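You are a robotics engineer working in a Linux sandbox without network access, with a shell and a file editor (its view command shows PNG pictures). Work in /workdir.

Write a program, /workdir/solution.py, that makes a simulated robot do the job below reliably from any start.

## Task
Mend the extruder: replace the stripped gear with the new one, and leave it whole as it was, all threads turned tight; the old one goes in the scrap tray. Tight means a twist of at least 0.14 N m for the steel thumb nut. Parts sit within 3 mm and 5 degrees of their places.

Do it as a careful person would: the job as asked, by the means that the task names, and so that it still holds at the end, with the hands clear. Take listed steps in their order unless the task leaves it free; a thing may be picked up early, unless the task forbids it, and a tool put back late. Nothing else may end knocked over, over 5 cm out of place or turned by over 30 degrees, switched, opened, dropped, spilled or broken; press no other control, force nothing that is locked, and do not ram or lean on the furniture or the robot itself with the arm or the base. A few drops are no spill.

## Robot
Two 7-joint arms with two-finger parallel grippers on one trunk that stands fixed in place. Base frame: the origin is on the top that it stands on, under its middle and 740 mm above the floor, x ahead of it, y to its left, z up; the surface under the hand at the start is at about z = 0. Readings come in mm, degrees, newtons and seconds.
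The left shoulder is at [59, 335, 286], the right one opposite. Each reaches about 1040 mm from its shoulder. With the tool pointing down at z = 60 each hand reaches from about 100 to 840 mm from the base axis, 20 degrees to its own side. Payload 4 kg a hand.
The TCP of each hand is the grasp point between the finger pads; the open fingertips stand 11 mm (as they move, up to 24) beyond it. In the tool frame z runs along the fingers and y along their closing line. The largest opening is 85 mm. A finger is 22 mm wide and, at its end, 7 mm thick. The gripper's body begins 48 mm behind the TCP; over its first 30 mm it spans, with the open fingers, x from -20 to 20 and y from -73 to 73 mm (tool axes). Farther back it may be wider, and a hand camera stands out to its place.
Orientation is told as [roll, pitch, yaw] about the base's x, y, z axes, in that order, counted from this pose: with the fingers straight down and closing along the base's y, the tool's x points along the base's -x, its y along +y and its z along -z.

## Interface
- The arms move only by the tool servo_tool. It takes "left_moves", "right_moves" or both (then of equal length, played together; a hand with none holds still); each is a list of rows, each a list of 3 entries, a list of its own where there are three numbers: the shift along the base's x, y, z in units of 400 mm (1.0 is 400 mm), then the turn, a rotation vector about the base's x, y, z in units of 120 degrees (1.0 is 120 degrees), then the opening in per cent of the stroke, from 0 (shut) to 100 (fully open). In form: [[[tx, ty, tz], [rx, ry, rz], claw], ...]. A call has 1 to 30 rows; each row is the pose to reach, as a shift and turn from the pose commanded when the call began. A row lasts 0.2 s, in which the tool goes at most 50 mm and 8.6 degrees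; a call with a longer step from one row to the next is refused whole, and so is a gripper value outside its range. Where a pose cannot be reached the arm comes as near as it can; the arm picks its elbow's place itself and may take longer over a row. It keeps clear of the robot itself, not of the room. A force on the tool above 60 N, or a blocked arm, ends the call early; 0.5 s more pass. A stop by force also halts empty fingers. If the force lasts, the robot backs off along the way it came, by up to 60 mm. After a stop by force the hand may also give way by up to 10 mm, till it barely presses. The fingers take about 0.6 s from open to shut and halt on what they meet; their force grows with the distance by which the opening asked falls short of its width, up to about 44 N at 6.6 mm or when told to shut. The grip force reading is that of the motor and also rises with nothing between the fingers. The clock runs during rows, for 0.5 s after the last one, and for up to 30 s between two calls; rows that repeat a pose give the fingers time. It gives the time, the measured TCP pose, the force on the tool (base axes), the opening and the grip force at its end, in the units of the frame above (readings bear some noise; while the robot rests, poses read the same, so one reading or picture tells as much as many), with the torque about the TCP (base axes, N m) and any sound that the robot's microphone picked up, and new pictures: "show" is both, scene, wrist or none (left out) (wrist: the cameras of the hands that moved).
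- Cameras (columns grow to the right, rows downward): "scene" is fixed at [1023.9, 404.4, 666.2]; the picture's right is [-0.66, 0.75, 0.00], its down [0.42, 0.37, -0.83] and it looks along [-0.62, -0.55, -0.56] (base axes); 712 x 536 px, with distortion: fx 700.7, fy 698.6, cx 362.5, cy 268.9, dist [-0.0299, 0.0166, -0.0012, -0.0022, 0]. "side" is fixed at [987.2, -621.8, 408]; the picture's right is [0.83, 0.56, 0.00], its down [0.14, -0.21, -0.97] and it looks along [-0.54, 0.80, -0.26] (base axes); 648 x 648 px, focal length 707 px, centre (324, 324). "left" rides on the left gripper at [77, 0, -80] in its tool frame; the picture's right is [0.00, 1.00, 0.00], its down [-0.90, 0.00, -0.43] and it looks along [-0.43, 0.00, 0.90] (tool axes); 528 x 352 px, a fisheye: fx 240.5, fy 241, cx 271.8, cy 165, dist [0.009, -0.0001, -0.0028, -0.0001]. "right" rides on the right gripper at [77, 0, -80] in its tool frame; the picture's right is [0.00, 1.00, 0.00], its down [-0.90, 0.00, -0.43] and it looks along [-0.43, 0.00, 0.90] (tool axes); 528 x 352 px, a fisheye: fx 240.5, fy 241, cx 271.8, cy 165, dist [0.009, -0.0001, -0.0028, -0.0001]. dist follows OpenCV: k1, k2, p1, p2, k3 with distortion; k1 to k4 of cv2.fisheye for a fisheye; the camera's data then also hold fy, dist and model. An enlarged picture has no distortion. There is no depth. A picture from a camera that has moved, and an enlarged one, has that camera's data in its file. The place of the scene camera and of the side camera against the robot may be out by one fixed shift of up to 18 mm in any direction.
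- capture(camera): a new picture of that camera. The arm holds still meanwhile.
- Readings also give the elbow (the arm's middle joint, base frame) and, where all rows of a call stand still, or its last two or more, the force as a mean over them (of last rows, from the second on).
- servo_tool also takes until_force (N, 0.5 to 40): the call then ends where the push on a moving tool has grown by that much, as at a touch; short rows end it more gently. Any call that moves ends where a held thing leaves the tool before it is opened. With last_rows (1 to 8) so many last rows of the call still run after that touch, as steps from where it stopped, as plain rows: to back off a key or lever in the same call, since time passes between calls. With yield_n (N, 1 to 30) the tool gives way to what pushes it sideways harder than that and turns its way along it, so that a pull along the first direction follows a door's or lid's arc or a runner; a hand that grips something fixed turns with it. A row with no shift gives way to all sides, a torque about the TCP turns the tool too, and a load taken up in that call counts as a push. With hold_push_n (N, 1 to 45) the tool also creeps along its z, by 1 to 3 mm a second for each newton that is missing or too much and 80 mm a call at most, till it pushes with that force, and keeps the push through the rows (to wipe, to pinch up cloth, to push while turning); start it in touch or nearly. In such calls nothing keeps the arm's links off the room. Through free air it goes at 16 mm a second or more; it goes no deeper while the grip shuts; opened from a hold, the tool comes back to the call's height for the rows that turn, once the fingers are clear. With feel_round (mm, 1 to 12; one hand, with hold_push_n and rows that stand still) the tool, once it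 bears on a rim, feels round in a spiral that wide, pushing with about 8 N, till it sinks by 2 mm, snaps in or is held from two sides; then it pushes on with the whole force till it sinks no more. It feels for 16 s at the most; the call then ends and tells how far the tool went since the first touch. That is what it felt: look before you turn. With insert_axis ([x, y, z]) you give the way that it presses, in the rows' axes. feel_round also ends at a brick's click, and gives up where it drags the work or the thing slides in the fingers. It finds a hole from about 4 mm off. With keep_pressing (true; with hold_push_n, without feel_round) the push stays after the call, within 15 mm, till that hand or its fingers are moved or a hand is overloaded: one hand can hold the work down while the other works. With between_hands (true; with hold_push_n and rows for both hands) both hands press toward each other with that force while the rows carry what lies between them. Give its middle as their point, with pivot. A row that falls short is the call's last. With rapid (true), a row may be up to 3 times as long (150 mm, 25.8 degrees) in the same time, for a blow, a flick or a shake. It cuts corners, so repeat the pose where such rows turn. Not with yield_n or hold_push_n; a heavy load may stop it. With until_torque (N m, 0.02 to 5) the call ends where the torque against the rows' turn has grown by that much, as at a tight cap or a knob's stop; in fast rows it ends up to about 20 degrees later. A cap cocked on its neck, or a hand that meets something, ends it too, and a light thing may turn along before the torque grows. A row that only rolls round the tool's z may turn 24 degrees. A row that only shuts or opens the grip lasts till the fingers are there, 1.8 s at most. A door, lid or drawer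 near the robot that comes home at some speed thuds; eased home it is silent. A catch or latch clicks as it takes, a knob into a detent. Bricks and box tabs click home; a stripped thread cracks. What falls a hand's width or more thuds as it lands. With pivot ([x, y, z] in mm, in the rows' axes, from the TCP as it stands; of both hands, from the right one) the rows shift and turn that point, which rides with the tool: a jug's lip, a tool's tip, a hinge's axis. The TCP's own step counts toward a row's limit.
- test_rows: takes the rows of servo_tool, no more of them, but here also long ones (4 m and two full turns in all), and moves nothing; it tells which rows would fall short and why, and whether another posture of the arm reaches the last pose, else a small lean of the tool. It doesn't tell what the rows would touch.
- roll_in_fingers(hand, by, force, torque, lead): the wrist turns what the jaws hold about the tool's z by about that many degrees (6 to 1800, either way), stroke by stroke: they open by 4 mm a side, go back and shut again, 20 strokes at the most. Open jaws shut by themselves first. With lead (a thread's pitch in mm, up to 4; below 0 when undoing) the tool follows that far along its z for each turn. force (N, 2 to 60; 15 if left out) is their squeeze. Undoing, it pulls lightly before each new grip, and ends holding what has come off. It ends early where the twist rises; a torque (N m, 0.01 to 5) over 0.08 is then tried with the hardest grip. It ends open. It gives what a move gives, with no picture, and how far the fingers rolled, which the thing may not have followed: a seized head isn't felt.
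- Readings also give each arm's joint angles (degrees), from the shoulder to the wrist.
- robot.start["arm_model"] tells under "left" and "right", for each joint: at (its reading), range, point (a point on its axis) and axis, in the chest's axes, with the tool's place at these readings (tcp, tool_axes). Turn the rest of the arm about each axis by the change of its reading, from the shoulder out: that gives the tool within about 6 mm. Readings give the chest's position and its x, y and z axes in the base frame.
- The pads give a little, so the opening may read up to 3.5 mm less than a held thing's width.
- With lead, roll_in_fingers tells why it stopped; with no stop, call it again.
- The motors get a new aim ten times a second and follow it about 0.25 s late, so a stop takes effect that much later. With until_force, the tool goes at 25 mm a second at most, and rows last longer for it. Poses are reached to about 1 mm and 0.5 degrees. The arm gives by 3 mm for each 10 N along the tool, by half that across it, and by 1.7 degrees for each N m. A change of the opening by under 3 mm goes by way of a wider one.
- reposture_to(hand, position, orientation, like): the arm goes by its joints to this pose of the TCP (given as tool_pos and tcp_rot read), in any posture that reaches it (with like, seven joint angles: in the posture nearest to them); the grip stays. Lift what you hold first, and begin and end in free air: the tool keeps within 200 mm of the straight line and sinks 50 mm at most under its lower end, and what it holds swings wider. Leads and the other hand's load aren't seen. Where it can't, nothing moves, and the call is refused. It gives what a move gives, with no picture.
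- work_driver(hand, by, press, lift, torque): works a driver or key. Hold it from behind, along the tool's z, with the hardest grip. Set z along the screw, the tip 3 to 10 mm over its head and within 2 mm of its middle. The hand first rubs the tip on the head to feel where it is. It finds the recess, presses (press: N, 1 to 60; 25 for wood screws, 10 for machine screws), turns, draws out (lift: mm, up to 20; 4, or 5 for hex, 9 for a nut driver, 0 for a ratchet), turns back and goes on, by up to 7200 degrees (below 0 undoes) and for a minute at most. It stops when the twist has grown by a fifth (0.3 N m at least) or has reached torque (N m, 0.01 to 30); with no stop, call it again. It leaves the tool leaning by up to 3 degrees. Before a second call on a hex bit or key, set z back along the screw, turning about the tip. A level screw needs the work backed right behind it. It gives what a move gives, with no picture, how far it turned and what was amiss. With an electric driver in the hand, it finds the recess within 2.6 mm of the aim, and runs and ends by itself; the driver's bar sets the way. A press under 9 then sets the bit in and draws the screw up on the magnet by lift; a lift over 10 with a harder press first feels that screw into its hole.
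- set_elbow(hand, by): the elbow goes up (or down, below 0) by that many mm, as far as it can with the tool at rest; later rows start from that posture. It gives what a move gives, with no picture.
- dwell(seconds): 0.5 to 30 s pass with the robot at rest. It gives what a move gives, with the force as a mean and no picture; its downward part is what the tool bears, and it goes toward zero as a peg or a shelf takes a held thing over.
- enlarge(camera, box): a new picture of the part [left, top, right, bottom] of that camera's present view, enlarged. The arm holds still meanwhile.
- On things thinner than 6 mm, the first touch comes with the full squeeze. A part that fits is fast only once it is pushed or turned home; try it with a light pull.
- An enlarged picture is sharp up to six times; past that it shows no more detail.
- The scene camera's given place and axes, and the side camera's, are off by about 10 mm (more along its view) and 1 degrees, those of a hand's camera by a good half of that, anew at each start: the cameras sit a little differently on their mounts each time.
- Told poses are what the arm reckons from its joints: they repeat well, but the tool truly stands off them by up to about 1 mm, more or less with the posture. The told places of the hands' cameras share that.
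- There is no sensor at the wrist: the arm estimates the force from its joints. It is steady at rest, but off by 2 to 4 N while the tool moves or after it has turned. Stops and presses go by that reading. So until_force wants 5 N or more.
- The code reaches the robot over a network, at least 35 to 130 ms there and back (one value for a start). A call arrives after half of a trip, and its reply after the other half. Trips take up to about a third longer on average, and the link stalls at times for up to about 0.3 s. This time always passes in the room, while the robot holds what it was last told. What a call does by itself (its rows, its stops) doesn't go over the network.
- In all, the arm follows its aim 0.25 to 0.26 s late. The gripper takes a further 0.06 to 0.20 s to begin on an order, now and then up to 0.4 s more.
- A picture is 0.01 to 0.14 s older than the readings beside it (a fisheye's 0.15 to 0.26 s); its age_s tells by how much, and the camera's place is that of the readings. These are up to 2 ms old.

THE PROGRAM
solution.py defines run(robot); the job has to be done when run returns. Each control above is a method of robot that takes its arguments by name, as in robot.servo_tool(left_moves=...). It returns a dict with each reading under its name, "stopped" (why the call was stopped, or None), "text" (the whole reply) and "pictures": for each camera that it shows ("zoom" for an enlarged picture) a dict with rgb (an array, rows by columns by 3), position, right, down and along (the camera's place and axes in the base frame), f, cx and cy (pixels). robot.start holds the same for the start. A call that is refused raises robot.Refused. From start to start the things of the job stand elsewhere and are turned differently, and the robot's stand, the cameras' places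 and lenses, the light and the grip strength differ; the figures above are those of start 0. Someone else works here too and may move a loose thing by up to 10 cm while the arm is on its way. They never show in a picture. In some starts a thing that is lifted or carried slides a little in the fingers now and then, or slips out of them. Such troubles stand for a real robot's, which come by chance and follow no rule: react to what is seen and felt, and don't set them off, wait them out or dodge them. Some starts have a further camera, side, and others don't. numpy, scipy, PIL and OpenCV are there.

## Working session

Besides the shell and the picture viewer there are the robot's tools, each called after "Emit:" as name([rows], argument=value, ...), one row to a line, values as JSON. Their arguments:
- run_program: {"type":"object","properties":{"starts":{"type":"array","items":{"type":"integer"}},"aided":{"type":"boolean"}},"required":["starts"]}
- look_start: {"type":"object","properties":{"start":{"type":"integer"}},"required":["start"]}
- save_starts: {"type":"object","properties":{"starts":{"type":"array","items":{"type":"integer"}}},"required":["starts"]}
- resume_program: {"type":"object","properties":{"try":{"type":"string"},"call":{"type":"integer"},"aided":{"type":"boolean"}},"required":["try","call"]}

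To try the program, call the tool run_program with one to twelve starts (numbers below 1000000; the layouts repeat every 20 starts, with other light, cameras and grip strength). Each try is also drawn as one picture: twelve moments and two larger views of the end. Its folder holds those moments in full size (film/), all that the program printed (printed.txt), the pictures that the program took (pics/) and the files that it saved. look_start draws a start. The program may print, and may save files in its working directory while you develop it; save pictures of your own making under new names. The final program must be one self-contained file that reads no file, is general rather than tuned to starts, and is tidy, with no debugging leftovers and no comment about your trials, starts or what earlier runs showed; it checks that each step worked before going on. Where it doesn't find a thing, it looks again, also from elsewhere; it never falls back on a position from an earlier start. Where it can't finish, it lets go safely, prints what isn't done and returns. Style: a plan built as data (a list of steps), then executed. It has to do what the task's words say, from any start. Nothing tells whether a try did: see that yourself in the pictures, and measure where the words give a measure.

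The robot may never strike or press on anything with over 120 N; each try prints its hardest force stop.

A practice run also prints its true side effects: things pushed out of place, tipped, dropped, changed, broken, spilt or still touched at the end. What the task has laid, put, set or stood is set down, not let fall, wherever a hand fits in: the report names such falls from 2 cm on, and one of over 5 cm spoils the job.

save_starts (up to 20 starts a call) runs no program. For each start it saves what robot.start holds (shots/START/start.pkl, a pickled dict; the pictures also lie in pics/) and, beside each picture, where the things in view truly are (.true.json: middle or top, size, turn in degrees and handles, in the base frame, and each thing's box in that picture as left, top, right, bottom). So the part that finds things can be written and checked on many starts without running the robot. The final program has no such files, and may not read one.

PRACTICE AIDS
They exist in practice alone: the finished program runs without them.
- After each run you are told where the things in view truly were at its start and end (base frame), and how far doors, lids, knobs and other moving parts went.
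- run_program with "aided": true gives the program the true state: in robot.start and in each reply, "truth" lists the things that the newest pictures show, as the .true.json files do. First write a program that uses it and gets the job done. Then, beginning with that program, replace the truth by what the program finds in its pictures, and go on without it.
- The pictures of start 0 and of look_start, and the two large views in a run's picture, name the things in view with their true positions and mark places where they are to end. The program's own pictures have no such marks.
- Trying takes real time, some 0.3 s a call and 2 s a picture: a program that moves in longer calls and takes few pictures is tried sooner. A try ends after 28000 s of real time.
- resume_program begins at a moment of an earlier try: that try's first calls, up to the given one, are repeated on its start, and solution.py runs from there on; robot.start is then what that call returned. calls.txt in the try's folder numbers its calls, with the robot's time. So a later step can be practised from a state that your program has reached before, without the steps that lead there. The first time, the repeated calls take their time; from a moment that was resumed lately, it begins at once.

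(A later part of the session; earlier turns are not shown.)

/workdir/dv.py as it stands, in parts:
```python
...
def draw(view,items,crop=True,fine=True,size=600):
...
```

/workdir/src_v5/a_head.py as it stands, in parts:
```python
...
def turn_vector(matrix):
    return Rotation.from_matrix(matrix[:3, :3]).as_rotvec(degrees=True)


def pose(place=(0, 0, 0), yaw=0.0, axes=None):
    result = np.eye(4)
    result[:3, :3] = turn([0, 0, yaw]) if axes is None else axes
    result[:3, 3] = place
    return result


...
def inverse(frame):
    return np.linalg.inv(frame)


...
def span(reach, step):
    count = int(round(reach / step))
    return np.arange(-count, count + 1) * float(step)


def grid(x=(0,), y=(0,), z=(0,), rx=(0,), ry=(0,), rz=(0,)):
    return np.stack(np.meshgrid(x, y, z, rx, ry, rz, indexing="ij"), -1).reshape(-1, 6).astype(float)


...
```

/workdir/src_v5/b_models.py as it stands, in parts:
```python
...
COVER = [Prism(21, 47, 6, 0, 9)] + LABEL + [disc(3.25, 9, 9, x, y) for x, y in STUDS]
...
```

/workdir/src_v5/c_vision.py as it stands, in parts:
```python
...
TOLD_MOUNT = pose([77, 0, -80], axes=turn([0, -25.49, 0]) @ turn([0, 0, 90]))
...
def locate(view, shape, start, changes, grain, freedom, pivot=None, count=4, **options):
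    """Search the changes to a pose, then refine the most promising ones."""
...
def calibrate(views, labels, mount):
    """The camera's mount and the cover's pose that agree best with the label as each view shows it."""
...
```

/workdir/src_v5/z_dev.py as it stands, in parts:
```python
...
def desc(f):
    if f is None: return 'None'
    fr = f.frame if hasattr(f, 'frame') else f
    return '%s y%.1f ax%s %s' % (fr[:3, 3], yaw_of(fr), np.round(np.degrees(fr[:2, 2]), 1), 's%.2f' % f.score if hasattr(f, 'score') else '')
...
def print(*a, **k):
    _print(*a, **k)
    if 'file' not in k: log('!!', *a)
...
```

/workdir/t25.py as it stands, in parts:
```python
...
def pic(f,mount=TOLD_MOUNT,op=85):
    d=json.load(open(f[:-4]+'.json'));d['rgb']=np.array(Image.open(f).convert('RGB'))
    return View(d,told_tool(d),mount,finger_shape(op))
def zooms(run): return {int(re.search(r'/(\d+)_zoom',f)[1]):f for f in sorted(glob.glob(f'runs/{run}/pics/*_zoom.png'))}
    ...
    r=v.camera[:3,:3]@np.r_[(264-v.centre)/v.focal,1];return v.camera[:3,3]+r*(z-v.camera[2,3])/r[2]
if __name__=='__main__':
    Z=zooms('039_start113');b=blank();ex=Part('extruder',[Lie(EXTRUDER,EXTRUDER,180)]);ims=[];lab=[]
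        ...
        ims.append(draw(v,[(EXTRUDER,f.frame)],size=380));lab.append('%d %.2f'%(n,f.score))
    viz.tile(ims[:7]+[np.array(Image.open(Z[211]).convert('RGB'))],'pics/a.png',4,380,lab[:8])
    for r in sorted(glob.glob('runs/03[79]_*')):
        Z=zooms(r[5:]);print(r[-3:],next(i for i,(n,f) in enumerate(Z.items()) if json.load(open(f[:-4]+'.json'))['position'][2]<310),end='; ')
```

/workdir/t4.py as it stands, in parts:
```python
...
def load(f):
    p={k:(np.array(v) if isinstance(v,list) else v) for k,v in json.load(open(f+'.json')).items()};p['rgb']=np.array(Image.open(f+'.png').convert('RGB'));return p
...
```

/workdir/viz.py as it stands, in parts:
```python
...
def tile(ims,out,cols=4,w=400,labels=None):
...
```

Emit:
run_program(starts=[124,125,126,127,128,129,130,131,132,133,134,135])

```text
start 124: the program ran to its end; ended at 871 s after 393 calls; force stops 0; side effects: none; picture: runs/044_start124/film.png
truly, at the start (base frame, mm): new gear middle [607.0, -147.0, 18.0], turned 100.0 degrees; gear housing middle [540.0, -1.0, 66.0], turned 90.0 degrees; housing cover middle [540.0, 0.0, 81.0], turned 90.0 degrees; steel thumb nut middle [554.0, -39.0, 92.0], turned 90.0 degrees; steel thumb nut middle [526.0, 39.0, 92.0], turned 90.0 degrees; scrap tray top [524.0, 126.0, 13.0], turned -157.0 degrees; scrap tray middle [524.0, 126.0, 20.0], turned -157.0 degrees; extruder leaflet middle [264.0, -6.0, 133.0], turned 88.0 degrees; extruder motor middle [540.0, 0.0, 53.0], turned 90.0 degrees; extruder project board middle [540.0, 0.0, 25.0], turned 90.0 degrees; yellow patch plug middle [438.0, -378.0, 14.0], turned 90.0 degrees; yellow patch lead middle [305.0, -378.0, 12.0]; blue t-shirt middle [323.0, 473.0, 34.0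], its own corners (two of the hem, then the upper outer ends) [[323.0, 542.0, 2.0], [323.0, 486.0, 1.0], [229.0, 446.0, 1.0], [405.0, 533.0, 5.0]], the middle of its top edge [318.0, 382.0, 2.0], 21% lying open
truly, at the end (base frame, mm): new gear middle [540.0, 11.0, 66.0], turned 97.0 degrees; gear housing middle [540.0, -1.0, 66.0], turned 90.0 degrees; housing cover middle [540.0, -1.0, 81.0], turned 90.0 degrees; steel thumb nut middle [554.0, -39.0, 92.0], turned 80.0 degrees; steel thumb nut middle [526.0, 38.0, 92.0], turned 78.0 degrees; stripped gear middle [522.0, 119.0, 22.0], turned 94.0 degrees; scrap tray top [524.0, 126.0, 13.0], turned -157.0 degrees; extruder motor middle [540.0, 0.0, 53.0], turned 90.0 degrees; extruder project board middle [540.0, 0.0, 25.0], turned 90.0 degrees; scrap tray middle [524.0, 126.0, 20.0], turned -157.0 degrees; extruder leaflet middle [264.0, -6.0, 133.0], turned 88.0 degrees; blue t-shirt middle [323.0, 473.0, 34.0], its own corners (two of the hem, then the upper outer ends) [[323.0, 542.0, 2.0], [323.0, 486.0, 1.0], [229.0, 446.0, 1.0], [405.0, 533.0, 5.0]], the middle of its top edge [318.0, 382.0, 2.0], 21% lying open; yellow patch plug middle [438.0, -378.0, 14.0], turned 90.0 degrees; yellow patch lead middle [305.0, -378.0, 12.0]
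take off the gear housing: a move was cut short (stopped in row 3 (right hand): the held thing left the tool; the commanded pose is now the measured one)
The extruder is mended.

start 125: the program ran to its end; ended at 867 s after 378 calls; force stops 0; side effects: none; picture: runs/044_start125/film.png
truly, at the start (base frame, mm): new gear middle [471.0, 6.0, 18.0], turned -167.0 degrees; gear housing middle [540.0, -1.0, 66.0], turned 90.0 degrees; housing cover middle [540.0, 0.0, 81.0], turned 90.0 degrees; steel thumb nut middle [554.0, -39.0, 92.0], turned 90.0 degrees; steel thumb nut middle [526.0, 39.0, 92.0], turned 90.0 degrees; scrap tray top [658.0, -44.0, 13.0], turned -61.0 degrees; extruder leaflet middle [256.0, 20.0, 133.0], turned 84.0 degrees; extruder motor middle [540.0, 0.0, 53.0], turned 90.0 degrees; blue t-shirt middle [323.0, 473.0, 34.0], its own corners (two of the hem, then the upper outer ends) [[323.0, 542.0, 2.0], [323.0, 486.0, 1.0], [229.0, 446.0, 1.0], [405.0, 533.0, 5.0]], the middle of its top edge [318.0, 382.0, 2.0], 21% lying open; extruder project board middle [540.0, 0.0, 25.0], turned 90.0 degrees; yellow patch plug middle [438.0, -378.0, 14.0], turned 90.0 degrees; yellow patch lead middle [305.0, -378.0, 12.0]; yellow patch plug middle [172.0, -378.0, 14.0], turned 90.0 degrees
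truly, at the end (base frame, mm): new gear middle [540.0, 11.0, 66.0], turned -97.0 degrees; gear housing middle [541.0, -2.0, 66.0], turned 90.0 degrees; housing cover middle [541.0, -1.0, 81.0], turned 90.0 degrees; steel thumb nut middle [554.0, -39.0, 92.0], turned 63.0 degrees; steel thumb nut middle [526.0, 39.0, 92.0], turned 71.0 degrees; stripped gear middle [649.0, -35.0, 22.0], turned 60.0 degrees; scrap tray top [658.0, -44.0, 13.0], turned -61.0 degrees; extruder motor middle [540.0, 0.0, 53.0], turned 90.0 degrees; extruder project board middle [540.0, 0.0, 25.0], turned 90.0 degrees; scrap tray middle [658.0, -44.0, 20.0], turned -61.0 degrees; extruder leaflet middle [256.0, 20.0, 133.0], turned 84.0 degrees; blue t-shirt middle [323.0, 473.0, 34.0], its own corners (two of the hem, then the upper outer ends) [[323.0, 542.0, 2.0], [323.0, 486.0, 1.0], [229.0, 446.0, 1.0], [405.0, 533.0, 5.0]], the middle of its top edge [318.0, 382.0, 2.0], 21% lying open; yellow patch plug middle [438.0, -378.0, 14.0], turned 90.0 degrees; yellow patch lead middle [305.0, -378.0, 12.0]
put the cover back: a move was cut short (stopped in row 7 (right hand): the held thing left the tool; the commanded pose is now the measured one)
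The extruder is mended.

start 126: the program ran to its end; ended at 825 s after 366 calls; force stops 0; side effects: none; picture: runs/044_start126/film.png
truly, at the start (base frame, mm): new gear middle [701.0, -129.0, 18.0], turned 16.0 degrees; gear housing middle [590.0, -51.0, 66.0], turned 90.0 degrees; housing cover middle [590.0, -50.0, 81.0], turned 90.0 degrees; steel thumb nut middle [604.0, -89.0, 92.0], turned 90.0 degrees; steel thumb nut middle [576.0, -11.0, 92.0], turned 90.0 degrees; scrap tray top [515.0, 115.0, 13.0], turned 90.0 degrees; extruder motor middle [590.0, -50.0, 53.0], turned 90.0 degrees; scrap tray middle [515.0, 115.0, 20.0], turned 90.0 degrees; extruder leaflet middle [302.0, -56.0, 133.0], turned 88.0 degrees; extruder project board middle [590.0, -50.0, 25.0], turned 90.0 degrees; yellow patch plug middle [488.0, -428.0, 14.0], turned 90.0 degrees; yellow patch lead middle [355.0, -428.0, 12.0]; blue t-shirt middle [373.0, 423.0, 34.0], its own corners (two of the hem, then the upper outer ends) [[374.0, 492.0, 2.0], [373.0, 436.0, 1.0], [280.0, 395.0, 1.0], [455.0, 482.0, 5.0]], the middle of its top edge [368.0, 332.0, 2.0], 21% lying open; yellow patch plug middle [222.0, -428.0, 14.0], turned 90.0 degrees; patch lead board middle [355.0, -528.0, 5.0], turned 90.0 degrees
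truly, at the end (base frame, mm): new gear middle [590.0, -38.0, 66.0], turned 18.0 degrees; gear housing middle [591.0, -51.0, 66.0], turned 90.0 degrees; housing cover middle [591.0, -50.0, 81.0], turned 90.0 degrees; steel thumb nut middle [604.0, -89.0, 92.0], turned 79.0 degrees; steel thumb nut middle [576.0, -11.0, 92.0], turned 79.0 degrees; stripped gear middle [521.0, 103.0, 22.0], turned 149.0 degrees; scrap tray top [515.0, 115.0, 13.0], turned 90.0 degrees; extruder motor middle [590.0, -50.0, 53.0], turned 90.0 degrees; extruder project board middle [590.0, -50.0, 25.0], turned 90.0 degrees; extruder leaflet middle [302.0, -56.0, 133.0], turned 88.0 degrees; blue t-shirt middle [373.0, 423.0, 34.0], its own corners (two of the hem, then the upper outer ends) [[374.0, 492.0, 2.0], [373.0, 436.0, 1.0], [280.0, 395.0, 1.0], [455.0, 482.0, 5.0]], the middle of its top edge [368.0, 332.0, 2.0], 21% lying open; scrap tray middle [515.0, 115.0, 20.0], turned 90.0 degrees; yellow patch plug middle [488.0, -428.0, 14.0], turned 90.0 degrees; yellow patch lead middle [355.0, -428.0, 12.0]
The extruder is mended.

start 127: the program ran to its end; ended at 859 s after 374 calls; force stops 0; side effects: none; picture: runs/044_start127/film.png
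truly, at the start (base frame, mm): new gear middle [719.0, -56.0, 18.0], turned -149.0 degrees; gear housing middle [590.0, 49.0, 66.0], turned 90.0 degrees; housing cover middle [590.0, 50.0, 81.0], turned 90.0 degrees; steel thumb nut middle [604.0, 11.0, 92.0], turned 90.0 degrees; steel thumb nut middle [576.0, 89.0, 92.0], turned 90.0 degrees; scrap tray top [733.0, 35.0, 13.0], turned -84.0 degrees; extruder leaflet middle [294.0, 26.0, 133.0], turned 99.0 degrees; extruder motor middle [590.0, 50.0, 53.0], turned 90.0 degrees; extruder project board middle [590.0, 50.0, 25.0], turned 90.0 degrees; yellow patch plug middle [488.0, -328.0, 14.0], turned 90.0 degrees; yellow patch lead middle [355.0, -328.0, 12.0]; blue t-shirt middle [373.0, 523.0, 34.0], its own corners (two of the hem, then the upper outer ends) [[374.0, 592.0, 2.0], [373.0, 536.0, 1.0], [280.0, 495.0, 1.0], [455.0, 582.0, 5.0]], the middle of its top edge [368.0, 432.0, 2.0], 21% lying open; yellow patch plug middle [222.0, -328.0, 14.0], turned 90.0 degrees; patch lead board middle [355.0, -428.0, 5.0], turned 90.0 degrees
truly, at the end (base frame, mm): new gear middle [590.0, 61.0, 66.0], turned -145.0 degrees; gear housing middle [590.0, 48.0, 66.0], turned 91.0 degrees; housing cover middle [590.0, 49.0, 81.0], turned 91.0 degrees; steel thumb nut middle [604.0, 10.0, 92.0], turned 86.0 degrees; steel thumb nut middle [576.0, 88.0, 92.0], turned 87.0 degrees; stripped gear middle [730.0, 38.0, 23.0], turned 19.0 degrees; scrap tray top [733.0, 35.0, 13.0], turned -84.0 degrees; extruder motor middle [590.0, 49.0, 53.0], turned 90.0 degrees; extruder project board middle [590.0, 50.0, 25.0], turned 90.0 degrees; scrap tray middle [734.0, 35.0, 19.0], turned -84.0 degrees; extruder leaflet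 middle [294.0, 26.0, 133.0], turned 99.0 degrees; blue t-shirt middle [373.0, 523.0, 34.0], its own corners (two of the hem, then the upper outer ends) [[374.0, 592.0, 2.0], [373.0, 536.0, 1.0], [280.0, 495.0, 1.0], [455.0, 582.0, 5.0]], the middle of its top edge [368.0, 432.0, 2.0], 21% lying open; yellow patch plug middle [488.0, -328.0, 14.0], turned 90.0 degrees; yellow patch lead middle [355.0, -328.0, 12.0]
The extruder is mended.

start 128: the program ran to its end; ended at 852 s after 375 calls; force stops 0; side effects: none; picture: runs/044_start128/film.png
truly, at the start (base frame, mm): new gear middle [529.0, -154.0, 18.0], turned -58.0 degrees; gear housing middle [540.0, -1.0, 66.0], turned 90.0 degrees; housing cover middle [540.0, 0.0, 81.0], turned 90.0 degrees; steel thumb nut middle [554.0, -39.0, 92.0], turned 90.0 degrees; steel thumb nut middle [526.0, 39.0, 92.0], turned 90.0 degrees; scrap tray top [516.0, 114.0, 13.0], turned 90.0 degrees; scrap tray middle [516.0, 114.0, 20.0], turned 90.0 degrees; yellow patch plug middle [438.0, -378.0, 14.0], turned 90.0 degrees; extruder motor middle [540.0, 0.0, 53.0], turned 90.0 degrees; extruder leaflet middle [243.0, -38.0, 133.0], turned 87.0 degrees; extruder project board middle [540.0, 0.0, 25.0], turned 90.0 degrees; yellow patch lead middle [305.0, -378.0, 12.0]; blue t-shirt middle [323.0, 473.0, 34.0], its own corners (two of the hem, then the upper outer ends) [[324.0, 542.0, 2.0], [323.0, 486.0, 1.0], [230.0, 445.0, 1.0], [405.0, 532.0, 5.0]], the middle of its top edge [318.0, 382.0, 2.0], 21% lying open; patch lead board middle [305.0, -478.0, 5.0], turned 90.0 degrees
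truly, at the end (base frame, mm): new gear middle [540.0, 11.0, 66.0], turned -57.0 degrees; gear housing middle [541.0, -2.0, 66.0], turned 90.0 degrees; housing cover middle [541.0, -1.0, 81.0], turned 90.0 degrees; steel thumb nut middle [554.0, -39.0, 92.0], turned 70.0 degrees; steel thumb nut middle [526.0, 39.0, 92.0], turned 73.0 degrees; stripped gear middle [520.0, 102.0, 22.0], turned 134.0 degrees; scrap tray top [516.0, 114.0, 13.0], turned 90.0 degrees; extruder motor middle [540.0, 0.0, 53.0], turned 90.0 degrees; extruder project board middle [540.0, 0.0, 25.0], turned 90.0 degrees; scrap tray middle [516.0, 114.0, 20.0], turned 90.0 degrees; extruder leaflet middle [243.0, -38.0, 133.0], turned 87.0 degrees; blue t-shirt middle [323.0, 473.0, 34.0], its own corners (two of the hem, then the upper outer ends) [[324.0, 542.0, 2.0], [323.0, 486.0, 1.0], [230.0, 445.0, 1.0], [405.0, 532.0, 5.0]], the middle of its top edge [318.0, 382.0, 2.0], 21% lying open; yellow patch plug middle [438.0, -378.0, 14.0], turned 90.0 degrees; yellow patch lead middle [305.0, -378.0, 12.0]
The extruder is mended.

start 129: the program ran to its end; ended at 881 s after 407 calls; force stops 0; side effects: none; picture: runs/044_start129/film.png
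truly, at the start (base frame, mm): new gear middle [532.0, -142.0, 18.0], turned -136.0 degrees; gear housing middle [540.0, -1.0, 66.0], turned 90.0 degrees; housing cover middle [540.0, 0.0, 81.0], turned 90.0 degrees; steel thumb nut middle [554.0, -39.0, 92.0], turned 90.0 degrees; steel thumb nut middle [526.0, 39.0, 92.0], turned 90.0 degrees; scrap tray top [442.0, -29.0, 13.0], turned -174.0 degrees; extruder leaflet middle [256.0, 17.0, 133.0], turned 92.0 degrees; extruder motor middle [540.0, 0.0, 53.0], turned 90.0 degrees; scrap tray middle [442.0, -29.0, 20.0], turned -174.0 degrees; extruder project board middle [540.0, 0.0, 25.0], turned 90.0 degrees; yellow patch plug middle [438.0, -378.0, 14.0], turned 90.0 degrees; yellow patch lead middle [305.0, -378.0, 12.0]; blue t-shirt middle [323.0, 473.0, 34.0], its own corners (two of the hem, then the upper outer ends) [[323.0, 542.0, 2.0], [323.0, 486.0, 1.0], [229.0, 446.0, 1.0], [405.0, 533.0, 5.0]], the middle of its top edge [318.0, 382.0, 2.0], 21% lying open
truly, at the end (base frame, mm): new gear middle [541.0, 11.0, 66.0], turned -152.0 degrees; gear housing middle [541.0, -2.0, 66.0], turned 90.0 degrees; housing cover middle [541.0, -1.0, 81.0], turned 90.0 degrees; steel thumb nut middle [554.0, -40.0, 92.0], turned 83.0 degrees; steel thumb nut middle [526.0, 38.0, 92.0], turned 87.0 degrees; stripped gear middle [453.0, -25.0, 22.0], turned 90.0 degrees; scrap tray top [442.0, -29.0, 13.0], turned -174.0 degrees; extruder motor middle [540.0, -1.0, 53.0], turned 90.0 degrees; extruder project board middle [541.0, 0.0, 25.0], turned 90.0 degrees; scrap tray middle [442.0, -29.0, 20.0], turned -174.0 degrees; extruder leaflet middle [256.0, 17.0, 133.0], turned 92.0 degrees; blue t-shirt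 middle [323.0, 473.0, 34.0], its own corners (two of the hem, then the upper outer ends) [[323.0, 542.0, 2.0], [323.0, 486.0, 1.0], [229.0, 446.0, 1.0], [405.0, 533.0, 5.0]], the middle of its top edge [318.0, 382.0, 2.0], 21% lying open; yellow patch plug middle [438.0, -378.0, 14.0], turned 90.0 degrees; yellow patch lead middle [305.0, -378.0, 12.0]
put the gear housing back: the housing does not lie as it was seen
The extruder is mended.

start 130: the program ran to its end; ended at 862 s after 379 calls; force stops 0; side effects: none; picture: runs/044_start130/film.png
truly, at the start (base frame, mm): new gear middle [725.0, -226.0, 18.0], turned -166.0 degrees; gear housing middle [590.0, -101.0, 66.0], turned 90.0 degrees; housing cover middle [590.0, -100.0, 81.0], turned 90.0 degrees; steel thumb nut middle [604.0, -139.0, 92.0], turned 90.0 degrees; steel thumb nut middle [576.0, -61.0, 92.0], turned 90.0 degrees; scrap tray top [534.0, 22.0, 13.0], turned -77.0 degrees; scrap tray middle [534.0, 22.0, 20.0], turned -77.0 degrees; extruder leaflet middle [302.0, -94.0, 133.0], turned 83.0 degrees; extruder motor middle [590.0, -100.0, 53.0], turned 90.0 degrees; yellow patch plug middle [488.0, -478.0, 14.0], turned 90.0 degrees; extruder project board middle [590.0, -100.0, 25.0], turned 90.0 degrees; blue t-shirt middle [373.0, 373.0, 34.0], its own corners (two of the hem, then the upper outer ends) [[373.0, 442.0, 2.0], [373.0, 386.0, 1.0], [280.0, 345.0, 1.0], [455.0, 432.0, 5.0]], the middle of its top edge [368.0, 282.0, 2.0], 21% lying open; yellow patch lead middle [355.0, -478.0, 12.0]; yellow patch plug middle [222.0, -478.0, 14.0], turned 90.0 degrees
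truly, at the end (base frame, mm): new gear middle [589.0, -89.0, 66.0], turned -172.0 degrees; gear housing middle [590.0, -102.0, 66.0], turned 90.0 degrees; housing cover middle [591.0, -101.0, 81.0], turned 91.0 degrees; steel thumb nut middle [604.0, -139.0, 92.0], turned 97.0 degrees; steel thumb nut middle [575.0, -62.0, 92.0], turned 85.0 degrees; stripped gear middle [540.0, 11.0, 22.0], turned 148.0 degrees; scrap tray top [534.0, 22.0, 13.0], turned -77.0 degrees; extruder motor middle [590.0, -100.0, 53.0], turned 91.0 degrees; extruder project board middle [590.0, -101.0, 25.0], turned 90.0 degrees; scrap tray middle [534.0, 22.0, 20.0], turned -77.0 degrees; extruder leaflet middle [302.0, -94.0, 133.0], turned 83.0 degrees; blue t-shirt middle [373.0, 373.0, 34.0], its own corners (two of the hem, then the upper outer ends) [[373.0, 442.0, 2.0], [373.0, 386.0, 1.0], [280.0, 345.0, 1.0], [455.0, 432.0, 5.0]], the middle of its top edge [368.0, 282.0, 2.0], 21% lying open; yellow patch plug middle [488.0, -478.0, 14.0], turned 90.0 degrees; yellow patch lead middle [355.0, -478.0, 12.0]
screw the first thumb nut tight: the first nut does not lie as it was seen
The extruder is mended.

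start 131: the program ran to its end; ended at 821 s after 363 calls; force stops 0; side effects: none; picture: runs/044_start131/film.png
truly, at the start (base frame, mm): new gear middle [558.0, -87.0, 18.0], turned 1.0 degrees; gear housing middle [540.0, -1.0, 66.0], turned 90.0 degrees; housing cover middle [540.0, 0.0, 81.0], turned 90.0 degrees; steel thumb nut middle [554.0, -39.0, 92.0], turned 90.0 degrees; steel thumb nut middle [526.0, 39.0, 92.0], turned 90.0 degrees; scrap tray top [513.0, 134.0, 13.0], turned 35.0 degrees; extruder motor middle [540.0, 0.0, 53.0], turned 90.0 degrees; scrap tray middle [513.0, 134.0, 20.0], turned 35.0 degrees; extruder leaflet middle [243.0, 20.0, 133.0], turned 98.0 degrees; extruder project board middle [540.0, 0.0, 25.0], turned 90.0 degrees; yellow patch plug middle [438.0, -378.0, 14.0], turned 90.0 degrees; yellow patch lead middle [305.0, -378.0, 12.0]
truly, at the end (base frame, mm): new gear middle [540.0, 11.0, 66.0], turned -3.0 degrees; gear housing middle [540.0, -1.0, 66.0], turned 90.0 degrees; housing cover middle [540.0, -1.0, 81.0], turned 91.0 degrees; steel thumb nut middle [554.0, -40.0, 92.0], turned 86.0 degrees; steel thumb nut middle [526.0, 38.0, 92.0], turned 89.0 degrees; stripped gear middle [511.0, 127.0, 22.0], turned 108.0 degrees; scrap tray top [513.0, 134.0, 13.0], turned 35.0 degrees; extruder motor middle [540.0, -1.0, 53.0], turned 90.0 degrees; extruder project board middle [541.0, 0.0, 25.0], turned 90.0 degrees; scrap tray middle [513.0, 134.0, 20.0], turned 35.0 degrees; blue t-shirt middle [323.0, 473.0, 34.0], its own corners (two of the hem, then the upper outer ends) [[323.0, 542.0, 2.0], [323.0, 486.0, 1.0], [229.0, 446.0, 1.0], [405.0, 533.0, 5.0]], the middle of its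 top edge [318.0, 382.0, 2.0], 21% lying open; extruder leaflet middle [243.0, 20.0, 133.0], turned 98.0 degrees; yellow patch plug middle [438.0, -378.0, 14.0], turned 90.0 degrees; yellow patch lead middle [305.0, -378.0, 12.0]
The extruder is mended.

start 132: the program ran to its end; ended at 307 s after 202 calls; force stops 0; side effects: none; picture: runs/044_start132/film.png
truly, at the start (base frame, mm): new gear middle [654.0, -76.0, 18.0], turned 78.0 degrees; gear housing middle [590.0, -51.0, 66.0], turned 90.0 degrees; housing cover middle [590.0, -50.0, 81.0], turned 90.0 degrees; steel thumb nut middle [604.0, -89.0, 92.0], turned 90.0 degrees; steel thumb nut middle [576.0, -11.0, 92.0], turned 90.0 degrees; scrap tray top [532.0, 78.0, 13.0], turned -27.0 degrees; yellow patch plug middle [488.0, -428.0, 14.0], turned 90.0 degrees; scrap tray middle [532.0, 78.0, 20.0], turned -27.0 degrees; extruder leaflet middle [296.0, -74.0, 133.0], turned 86.0 degrees; yellow patch lead middle [355.0, -428.0, 12.0]; extruder motor middle [590.0, -50.0, 53.0], turned 90.0 degrees; extruder project board middle [590.0, -50.0, 25.0], turned 90.0 degrees; patch lead board middle [355.0, -528.0, 5.0], turned 90.0 degrees; yellow patch plug middle [222.0, -428.0, 14.0], turned 90.0 degrees; blue t-shirt middle [373.0, 423.0, 34.0], its own corners (two of the hem, then the upper outer ends) [[374.0, 492.0, 2.0], [373.0, 436.0, 1.0], [280.0, 395.0, 1.0], [455.0, 482.0, 5.0]], the middle of its top edge [368.0, 332.0, 2.0], 21% lying open
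truly, at the end (base frame, mm): new gear middle [654.0, -76.0, 18.0], turned 78.0 degrees; gear housing middle [590.0, -51.0, 66.0], turned 90.0 degrees; housing cover middle [590.0, -50.0, 81.0], turned 90.0 degrees; steel thumb nut middle [604.0, -89.0, 92.0], turned 90.0 degrees; steel thumb nut middle [576.0, -11.0, 92.0], turned 90.0 degrees; scrap tray top [532.0, 78.0, 13.0], turned -27.0 degrees; extruder motor middle [590.0, -50.0, 53.0], turned 90.0 degrees; extruder project board middle [590.0, -50.0, 25.0], turned 90.0 degrees; scrap tray middle [532.0, 78.0, 20.0], turned -27.0 degrees; extruder leaflet middle [296.0, -74.0, 133.0], turned 86.0 degrees; blue t-shirt middle [373.0, 423.0, 34.0], its own corners (two of the hem, then the upper outer ends) [[374.0, 492.0, 2.0], [373.0, 436.0, 1.0], [280.0, 395.0, 1.0], [455.0, 482.0, 5.0]], the middle of its top edge [368.0, 332.0, 2.0], 21% lying open; yellow patch plug middle [488.0, -428.0, 14.0], turned 90.0 degrees; yellow patch lead middle [355.0, -428.0, 12.0]
find the extruder: the views of the cover's label do not agree
find the extruder: the views of the cover's label do not agree
find the extruder: the views of the cover's label do not agree
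find the extruder: the views of the cover's label do not agree
find the extruder: the views of the cover's label do not agree
Not done: find the extruder; find the scrap tray; find the new gear; undo the first thumb nut; undo the second thumb nut; take off the cover; take off the gear housing; put the stripped gear in the scrap tray; fit the new gear; put the gear housing back; put the cover back; screw the second thumb nut tight; screw the first thumb nut tight; see that the stripped gear is still in the scrap tray; bring the hand clear

start 133: the program ran to its end; ended at 829 s after 381 calls; force stops 0; side effects: none; picture: runs/044_start133/film.png
truly, at the start (base frame, mm): new gear middle [670.0, -131.0, 9.0], turned 46.0 degrees; gear housing middle [490.0, -51.0, 66.0], turned 90.0 degrees; housing cover middle [490.0, -50.0, 81.0], turned 90.0 degrees; steel thumb nut middle [504.0, -89.0, 92.0], turned 90.0 degrees; steel thumb nut middle [476.0, -11.0, 92.0], turned 90.0 degrees; scrap tray top [415.0, 115.0, 13.0], turned 90.0 degrees; scrap tray middle [415.0, 115.0, 20.0], turned 90.0 degrees; extruder motor middle [490.0, -50.0, 53.0], turned 90.0 degrees; extruder project board middle [490.0, -50.0, 25.0], turned 90.0 degrees; yellow patch plug middle [388.0, -428.0, 14.0], turned 90.0 degrees; extruder leaflet middle [194.0, -25.0, 133.0], turned 87.0 degrees; yellow patch lead middle [255.0, -428.0, 12.0]; patch lead board middle [255.0, -528.0, 5.0], turned 90.0 degrees; blue t-shirt middle [273.0, 423.0, 34.0], its own corners (two of the hem, then the upper outer ends) [[274.0, 492.0, 2.0], [273.0, 436.0, 1.0], [180.0, 395.0, 1.0], [355.0, 482.0, 5.0]], the middle of its top edge [268.0, 332.0, 2.0], 21% lying open
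truly, at the end (base frame, mm): new gear middle [490.0, -39.0, 66.0], turned 42.0 degrees; gear housing middle [490.0, -52.0, 66.0], turned 90.0 degrees; housing cover middle [491.0, -52.0, 81.0], turned 90.0 degrees; steel thumb nut middle [504.0, -90.0, 92.0], turned 62.0 degrees; steel thumb nut middle [476.0, -12.0, 92.0], turned 77.0 degrees; stripped gear middle [420.0, 103.0, 22.0], turned 29.0 degrees; scrap tray top [415.0, 115.0, 13.0], turned 90.0 degrees; extruder motor middle [490.0, -51.0, 53.0], turned 90.0 degrees; extruder project board middle [490.0, -50.0, 25.0], turned 90.0 degrees; blue t-shirt middle [273.0, 423.0, 34.0], its own corners (two of the hem, then the upper outer ends) [[274.0, 492.0, 2.0], [273.0, 436.0, 1.0], [180.0, 395.0, 1.0], [355.0, 482.0, 5.0]], the middle of its top edge [268.0, 332.0, 2.0], 21% lying open; extruder leaflet middle [194.0, -25.0, 133.0], turned 87.0 degrees; scrap tray middle [415.0, 115.0, 20.0], turned 90.0 degrees; yellow patch plug middle [388.0, -428.0, 14.0], turned 90.0 degrees; yellow patch lead middle [255.0, -428.0, 12.0]
screw the first thumb nut tight: the first nut does not lie as it was seen
The extruder is mended.

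start 134: the program ran to its end; ended at 847 s after 366 calls; force stops 0; side effects: none; picture: runs/044_start134/film.png
truly, at the start (base frame, mm): new gear middle [519.0, -138.0, 18.0], turned 175.0 degrees; gear housing middle [490.0, -51.0, 66.0], turned 90.0 degrees; housing cover middle [490.0, -50.0, 81.0], turned 90.0 degrees; steel thumb nut middle [504.0, -89.0, 92.0], turned 90.0 degrees; steel thumb nut middle [476.0, -11.0, 92.0], turned 90.0 degrees; scrap tray top [415.0, 115.0, 13.0], turned 90.0 degrees; extruder motor middle [490.0, -50.0, 53.0], turned 90.0 degrees; extruder leaflet middle [216.0, -25.0, 133.0], turned 88.0 degrees; extruder project board middle [490.0, -50.0, 25.0], turned 90.0 degrees; scrap tray middle [415.0, 115.0, 20.0], turned 90.0 degrees; yellow patch plug middle [388.0, -428.0, 14.0], turned 90.0 degrees; yellow patch lead middle [255.0, -428.0, 12.0]
truly, at the end (base frame, mm): new gear middle [490.0, -39.0, 66.0], turned 180.0 degrees; gear housing middle [491.0, -51.0, 66.0], turned 91.0 degrees; housing cover middle [490.0, -51.0, 81.0], turned 91.0 degrees; steel thumb nut middle [505.0, -89.0, 92.0], turned 87.0 degrees; steel thumb nut middle [475.0, -12.0, 92.0], turned 84.0 degrees; stripped gear middle [421.0, 103.0, 22.0], turned 179.0 degrees; scrap tray top [415.0, 115.0, 13.0], turned 90.0 degrees; extruder motor middle [490.0, -51.0, 53.0], turned 91.0 degrees; extruder project board middle [490.0, -50.0, 25.0], turned 90.0 degrees; extruder leaflet middle [216.0, -25.0, 133.0], turned 88.0 degrees; blue t-shirt middle [273.0, 423.0, 34.0], its own corners (two of the hem, then the upper outer ends) [[274.0, 492.0, 2.0], [273.0, 436.0, 1.0], [180.0, 395.0, 1.0], [355.0, 482.0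, 5.0]], the middle of its top edge [268.0, 332.0, 2.0], 21% lying open; scrap tray middle [415.0, 115.0, 20.0], turned 90.0 degrees; yellow patch plug middle [388.0, -428.0, 14.0], turned 90.0 degrees; yellow patch lead middle [255.0, -428.0, 12.0]
The extruder is mended.

start 135: the program ran to its end; ended at 885 s after 379 calls; force stops 0; side effects: none; picture: runs/044_start135/film.png
truly, at the start (base frame, mm): new gear middle [690.0, -142.0, 18.0], turned 147.0 degrees; gear housing middle [590.0, 49.0, 66.0], turned 90.0 degrees; housing cover middle [590.0, 50.0, 81.0], turned 90.0 degrees; steel thumb nut middle [604.0, 11.0, 92.0], turned 90.0 degrees; steel thumb nut middle [576.0, 89.0, 92.0], turned 90.0 degrees; scrap tray top [596.0, 187.0, 13.0], turned -124.0 degrees; extruder leaflet middle [306.0, 9.0, 133.0], turned 96.0 degrees; scrap tray middle [596.0, 187.0, 20.0], turned -124.0 degrees; extruder motor middle [590.0, 50.0, 53.0], turned 90.0 degrees; extruder project board middle [590.0, 50.0, 25.0], turned 90.0 degrees; yellow patch plug middle [488.0, -328.0, 14.0], turned 90.0 degrees; yellow patch lead middle [355.0, -328.0, 12.0]; blue t-shirt middle [373.0, 523.0, 34.0], its own corners (two of the hem, then the upper outer ends) [[374.0, 592.0, 2.0], [373.0, 536.0, 1.0], [280.0, 495.0, 1.0], [455.0, 582.0, 5.0]], the middle of its top edge [368.0, 432.0, 2.0], 21% lying open; yellow patch plug middle [222.0, -328.0, 14.0], turned 90.0 degrees; patch lead board middle [355.0, -428.0, 5.0], turned 90.0 degrees
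truly, at the end (base frame, mm): new gear middle [590.0, 61.0, 66.0], turned 143.0 degrees; gear housing middle [591.0, 48.0, 66.0], turned 90.0 degrees; housing cover middle [591.0, 50.0, 81.0], turned 90.0 degrees; steel thumb nut middle [604.0, 11.0, 92.0], turned 70.0 degrees; steel thumb nut middle [576.0, 88.0, 92.0], turned 82.0 degrees; stripped gear middle [592.0, 174.0, 22.0], turned 104.0 degrees; scrap tray top [596.0, 187.0, 13.0], turned -124.0 degrees; extruder motor middle [590.0, 49.0, 53.0], turned 90.0 degrees; extruder project board middle [590.0, 50.0, 25.0], turned 90.0 degrees; extruder leaflet middle [306.0, 9.0, 133.0], turned 96.0 degrees; scrap tray middle [596.0, 187.0, 20.0], turned -124.0 degrees; blue t-shirt middle [373.0, 523.0, 34.0], its own corners (two of the hem, then the upper outer ends) [[374.0, 592.0, 2.0], [373.0, 536.0, 1.0], [280.0, 495.0, 1.0], [455.0, 582.0, 5.0]], the middle of its top edge [368.0, 432.0, 2.0], 21% lying open; yellow patch plug middle [488.0, -328.0, 14.0], turned 90.0 degrees; yellow patch lead middle [355.0, -328.0, 12.0]
The extruder is mended.
```

```bash
cd /workdir; cat > t36.py <<'EOF'
from t25 import *
def calviews(run):
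    Z=zooms(run);N=list(Z);i=next(i for i,n in enumerate(N) if json.load(open(Z[n][:-4]+'.json'))['position'][2]<310);return [Z[n] for n in N[i:i+8]]
if __name__=='__main__':
    mount=TOLD_MOUNT;V=[];L=[];guess=pose([590,-50,77]);ims=[];lab=[]
    for f in calviews('044_start132'):
        v=pic(f,mount)
        fit=locate(v,COVER[:2],guess,grid(span(30,2),span(30,2),span(30,5),rz=span(3,3)),2.0,[9,9,9,1,1,3]);print(desc(fit),end=' ')
        ims.append(draw(v,[(COVER[:2],fit.frame)],crop=False,size=370));lab.append('%.2f'%fit.score)
        if fit.score>.52:
            V.append(v);L.append(fit.frame)
            if len(V)>1: mount,guess,e=calibrate(V,L,mount);o=inverse(TOLD_MOUNT)@mount;print(o[:3,3],turn_vector(o),'%.2f'%e,end='')
        print()
    viz.tile(ims,'pics/a.png',4,370,lab)
EOF
timeout 200 python t36.py
```

```text
[588.55 -46.91  81.96] yaw 0.43 axis [-0.09  0.06] score 0.90 
[585.49 -51.54  82.77] yaw 0.56 axis [-0.09 -0.  ] score 0.92 [0.66 0.7  6.75] [-0.13  0.04  0.02] 0.05
[588.46 -50.37  77.59] yaw 0.65 axis [ 0.12 -0.07] score 0.86 [0.64 3.77 6.93] [0.8  0.06 0.4 ] 0.08
[589.34 -51.63  76.62] yaw 0.09 axis [-0.13 -0.68] score 0.87 [1.53 1.11 6.21] [-0.01 -0.36  0.39] 0.14
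[591.54 -52.43  77.22] yaw -0.28 axis [-0.07 -0.16] score 0.90 [-3.13  2.35  6.1 ] [ 0.12  1.65 -1.11] 0.68
[590.29 -51.73  77.26] yaw 1.88 axis [-0.15  0.59] score 0.90 [-3.97  2.31  6.28] [ 0.09  1.99 -1.39] 0.63
[590.45 -53.06  78.34] yaw 2.27 axis [0.37 0.36] score 0.89 [-3.91  2.14  6.16] [ 0.01  2.   -1.45] 0.64
[588.51 -50.43  78.15] yaw 2.78 axis [-0.58  0.02] score 0.89 [1.18 2.66 6.52] [0.22 0.05 0.11] 0.71
```

View /workdir/pics/a.png

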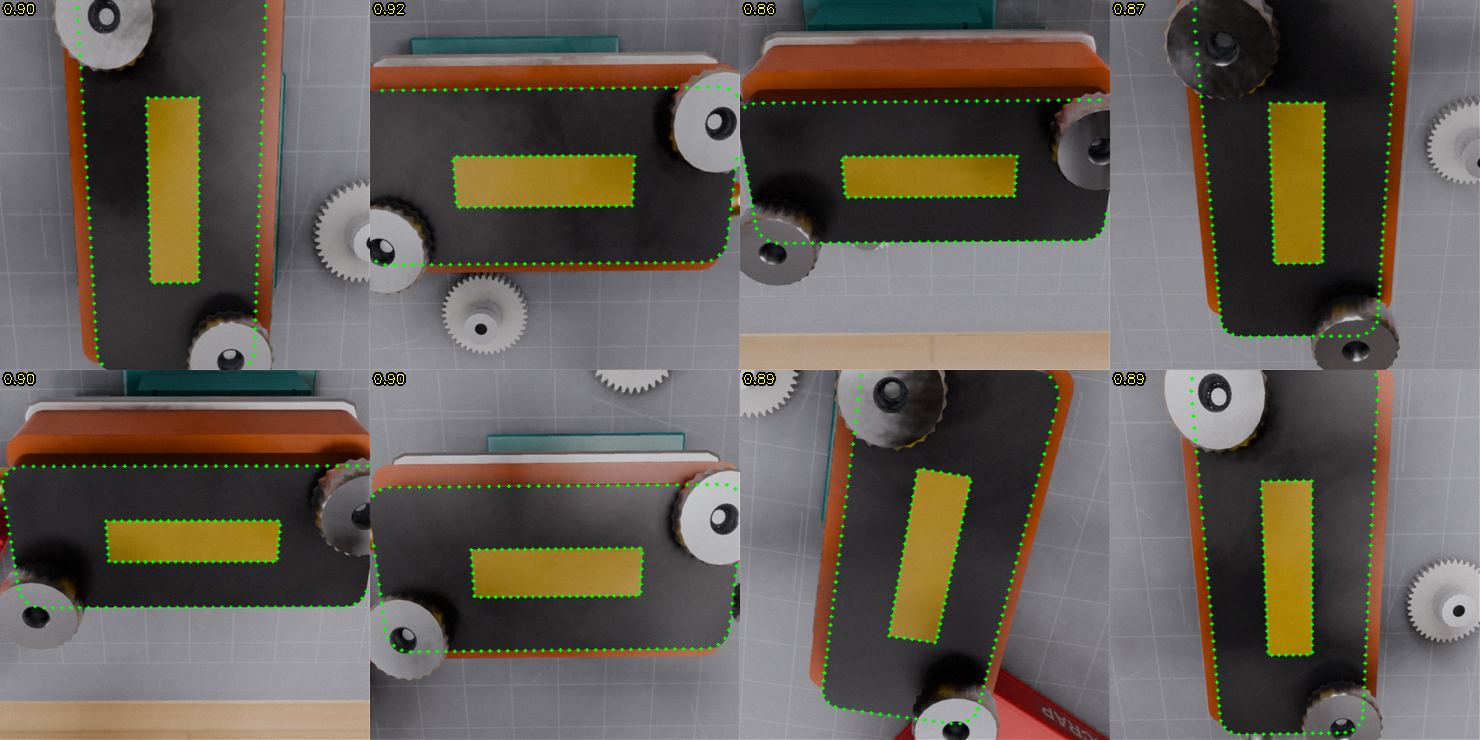

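```bash
cd /workdir && cat t36.py && grep -n "def calibrate" -A70 src/c_vision.py && grep -n "def find_extruder" -B12 -A75 src/f_job.py
```

```text
from t25 import *
def calviews(run):
    Z=zooms(run);N=list(Z);i=next(i for i,n in enumerate(N) if json.load(open(Z[n][:-4]+'.json'))['position'][2]<310);return [Z[n] for n in N[i:i+8]]
if __name__=='__main__':
    mount=TOLD_MOUNT;V=[];L=[];guess=pose([590,-50,77]);ims=[];lab=[]
    for f in calviews('044_start132'):
        v=pic(f,mount)
        fit=locate(v,COVER[:2],guess,grid(span(30,2),span(30,2),span(30,5),rz=span(3,3)),2.0,[9,9,9,1,1,3]);print(desc(fit),end=' ')
        ims.append(draw(v,[(COVER[:2],fit.frame)],crop=False,size=370));lab.append('%.2f'%fit.score)
        if fit.score>.52:
            V.append(v);L.append(fit.frame)
            if len(V)>1: mount,guess,e=calibrate(V,L,mount);o=inverse(TOLD_MOUNT)@mount;print(o[:3,3],turn_vector(o),'%.2f'%e,end='')
        print()
    viz.tile(ims,'pics/a.png',4,370,lab)
253:def calibrate(views, labels, mount):
254-    """The camera's mount and the cover's pose that agree best with the label as each view shows it."""
255-    traces = []
256-    for view, label in zip(views, labels):
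257-        edges = view.edges(LABEL, label)
258-        traces.append((edges[0], *view.trace(edges, label, 0.3)))
259-
260-    def unpack(values):
261-        return (TOLD_MOUNT @ pose(values[:3], axes=turn(values[3:6])),
262-                pose([values[6], values[7], COVER_Z], values[8]))
263-
264-    def errors(values):
265-        trial, cover = unpack(values)
266-        rows = [values[:3] / 6, values[3:6] / 0.5]
267-        for view, (points, found, normals, trust) in zip(views, traces):
268-            pixels = view.pixels(apply(inverse(view.tool @ trial) @ cover, points))
269-            rows.append(((pixels - found) * normals).sum(1) * np.sqrt(trust) / view.scale(cover) / 0.5)
270-        return np.concatenate(rows)
271-
272-    offset = inverse(TOLD_MOUNT) @ mount
273-    first = np.r_[offset[:3, 3], turn_vector(offset), labels[0][:2, 3], yaw_of(labels[0])]
274-    result = least_squares(errors, first, loss="soft_l1")
275-    return (*unpack(result.x), 0.5 * float(np.sqrt(np.mean(result.fun[6:] ** 2))))
276-
277-
16-        extruder = Part("extruder", [Lie(EXTRUDER, EXTRUDER, 180)])
17-        raster = [(np.array([MID_REACH + x, y, COVER_Z]), yaw)
18-                  for x in (0, 160, -160) for yaw in (WORK_YAW, -180) for y in (0, -180, 180)]
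19-        for first, _ in self.search(extruder, raster):
20-            sides = [(at_height(first.frame, COVER_Z)[:3, 3], yaw) for yaw in (-170, WORK_YAW, -10)]
21-            frames = [fit.frame for fit, _ in self.search(extruder, sides)
22-                      if fit.score > SURE and tilt_of(fit.frame) < 3]
23-            for one, other in itertools.combinations(frames, 2):
24-                if apart(one, other) < MOUNT_ERROR and abs(wrap(yaw_of(one) - yaw_of(other), 180)) < 4:
25-                    return pose([*(one + other)[:2, 3] / 2, COVER_Z], wrap(yaw_of(one), 180))
26-        raise Trouble("the extruder is not to be seen")
27-
28:    def find_extruder(self):
29-        """Choose the working hand, and calibrate its camera on the cover's label."""
30-        cover = self.parts["cover"]
31-        self.helper.stow()
32-        self.cruise_z = HIGH_Z
33-        self.arm.mount, self.arm.picture_offset = TOLD_MOUNT, np.zeros(3)
34-        guess = self.sight_extruder()
35-        if guess[1, 3] * self.arm.mirror > 140:
36-            self.arm.stow()
37-            self.arm = self.helper
38-            self.main, self.helper = self.helper, self.main
39-            self.stand_over(cover.top(guess), WORK_YAW, 0)
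40-        self.cruise_z = CRUISE_Z - 6
41-        views, labels, offsets = [], [], []
42-        for yaw, back, height in CALIBRATION_STATIONS:
43-            self.stand_over(cover.top(guess), yaw, back, height)
44-            view = self.arm.look(apply(guess, hull(LABEL)), 22)
45-            changes = grid(span(MOUNT_ERROR, 2), span(MOUNT_ERROR, 2), span(MOUNT_ERROR, 5), rz=span(3, 3))
46-            fit = locate(view, COVER[:2], guess, changes, 2.0, [9, 9, 9, 1, 1, 3])
47-            if fit.score > 1.3 * SEEN:
48-                views.append(view)
49-                labels.append(fit.frame)
50-                offsets.append(self.arm.tool[:3, 3] - view.tool[:3, 3])
51-                if len(views) > 1:
52-                    self.arm.mount, guess, _ = calibrate(views, labels, self.arm.mount)
53-        if len(views) < 5:
54-            raise Trouble("the cover's label cannot be made out")
55-        self.arm.picture_offset = np.mean(offsets, axis=0)
56-        for view in views:
57-            view.tool = shifted(view.tool, self.arm.picture_offset)
58-        self.arm.mount, cover.frame, error = calibrate(views, labels, self.arm.mount)
59-        if error > 0.6:
60-            raise Trouble("the views of the cover's label do not agree")
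61-        self.cruise_z = CRUISE_Z
62-        self.motor.frame = at_height(cover.frame, 0)
63-        for name in ("old gear", "housing", "first nut", "second nut"):
64-            self.parts[name].frame = self.seat_of(self.parts[name])
65-
66-    def find_deck(self):
67-        """Measure the uppermost of cover, housing and motor, and let all that is built in follow it."""
68-        built = [part for part in self.parts.values() if self.seated(part)]
69-        top = self.deck()[0]
70-        self.find(top)
71-        if abs(top.frame[2, 3] - top.seat[2]) > 3 or tilt_of(top.frame) > 3:
72-            top.frame = self.seat_of(top) if top is not self.motor else pose([*top.frame[:2, 3], 0], yaw_of(top.frame))
73-            raise Trouble(f"the {top.name} does not sit right")
74-        self.motor.frame = pose([*top.frame[:2, 3], 0], wrap(yaw_of(top.frame), 180))
75-        for part in built:
76-            part.frame = self.seat_of(part)
77-
78-    def draw_off(self, part):
79-        """Lift the held part straight off its posts."""
80-        start = self.arm.aim
81-        lift = max(part.post_top + 4 - (start @ self.hold)[2, 3], 2)
82-        if self.arm.slide(shifted(start, [0, 0, lift]), 5, until_force=2 * TOUCH):
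83-            self.check_held()
84-            self.arm.slide(start, 5, until_force=2 * TOUCH)
85-            raise Trouble(f"the {part.name} sticks")
86-
87-    def unscrew(self, nut):
88-        """Run the nut up in long strokes; the last bit is rolled off with a light pull, which tells when it is free."""
89-        arm, width = self.arm, nut.lie.width
90-        for _ in range(int((THREAD_START_Z - nut.frame[2, 3] - 0.2) / LEAD)):
91-            arm.roll_to(arm.clockwise, claw=width + 9)
92-            arm.roll_to(arm.anticlockwise, LEAD, claw=width - 8)
93-        arm.roll_to(arm.clockwise + 25 * arm.mirror, claw=width + 9)
94-        for _ in range(3):
95-            arm.twist(by=-1080, force=25, lead=-PITCH)
96-            if self.holding():
97-                return arm.grip(0)
98-        raise Trouble(f"the {nut.name} does not come off")
99-
100-    def take(self, part):
101-        """Get a measured part into the hand, from the extruder or wherever it lies. Tells whether it sits square."""
102-        built_in = part.lie is part.upright and self.on_posts(part, part.frame)
103-        square = self.pick(part)
```

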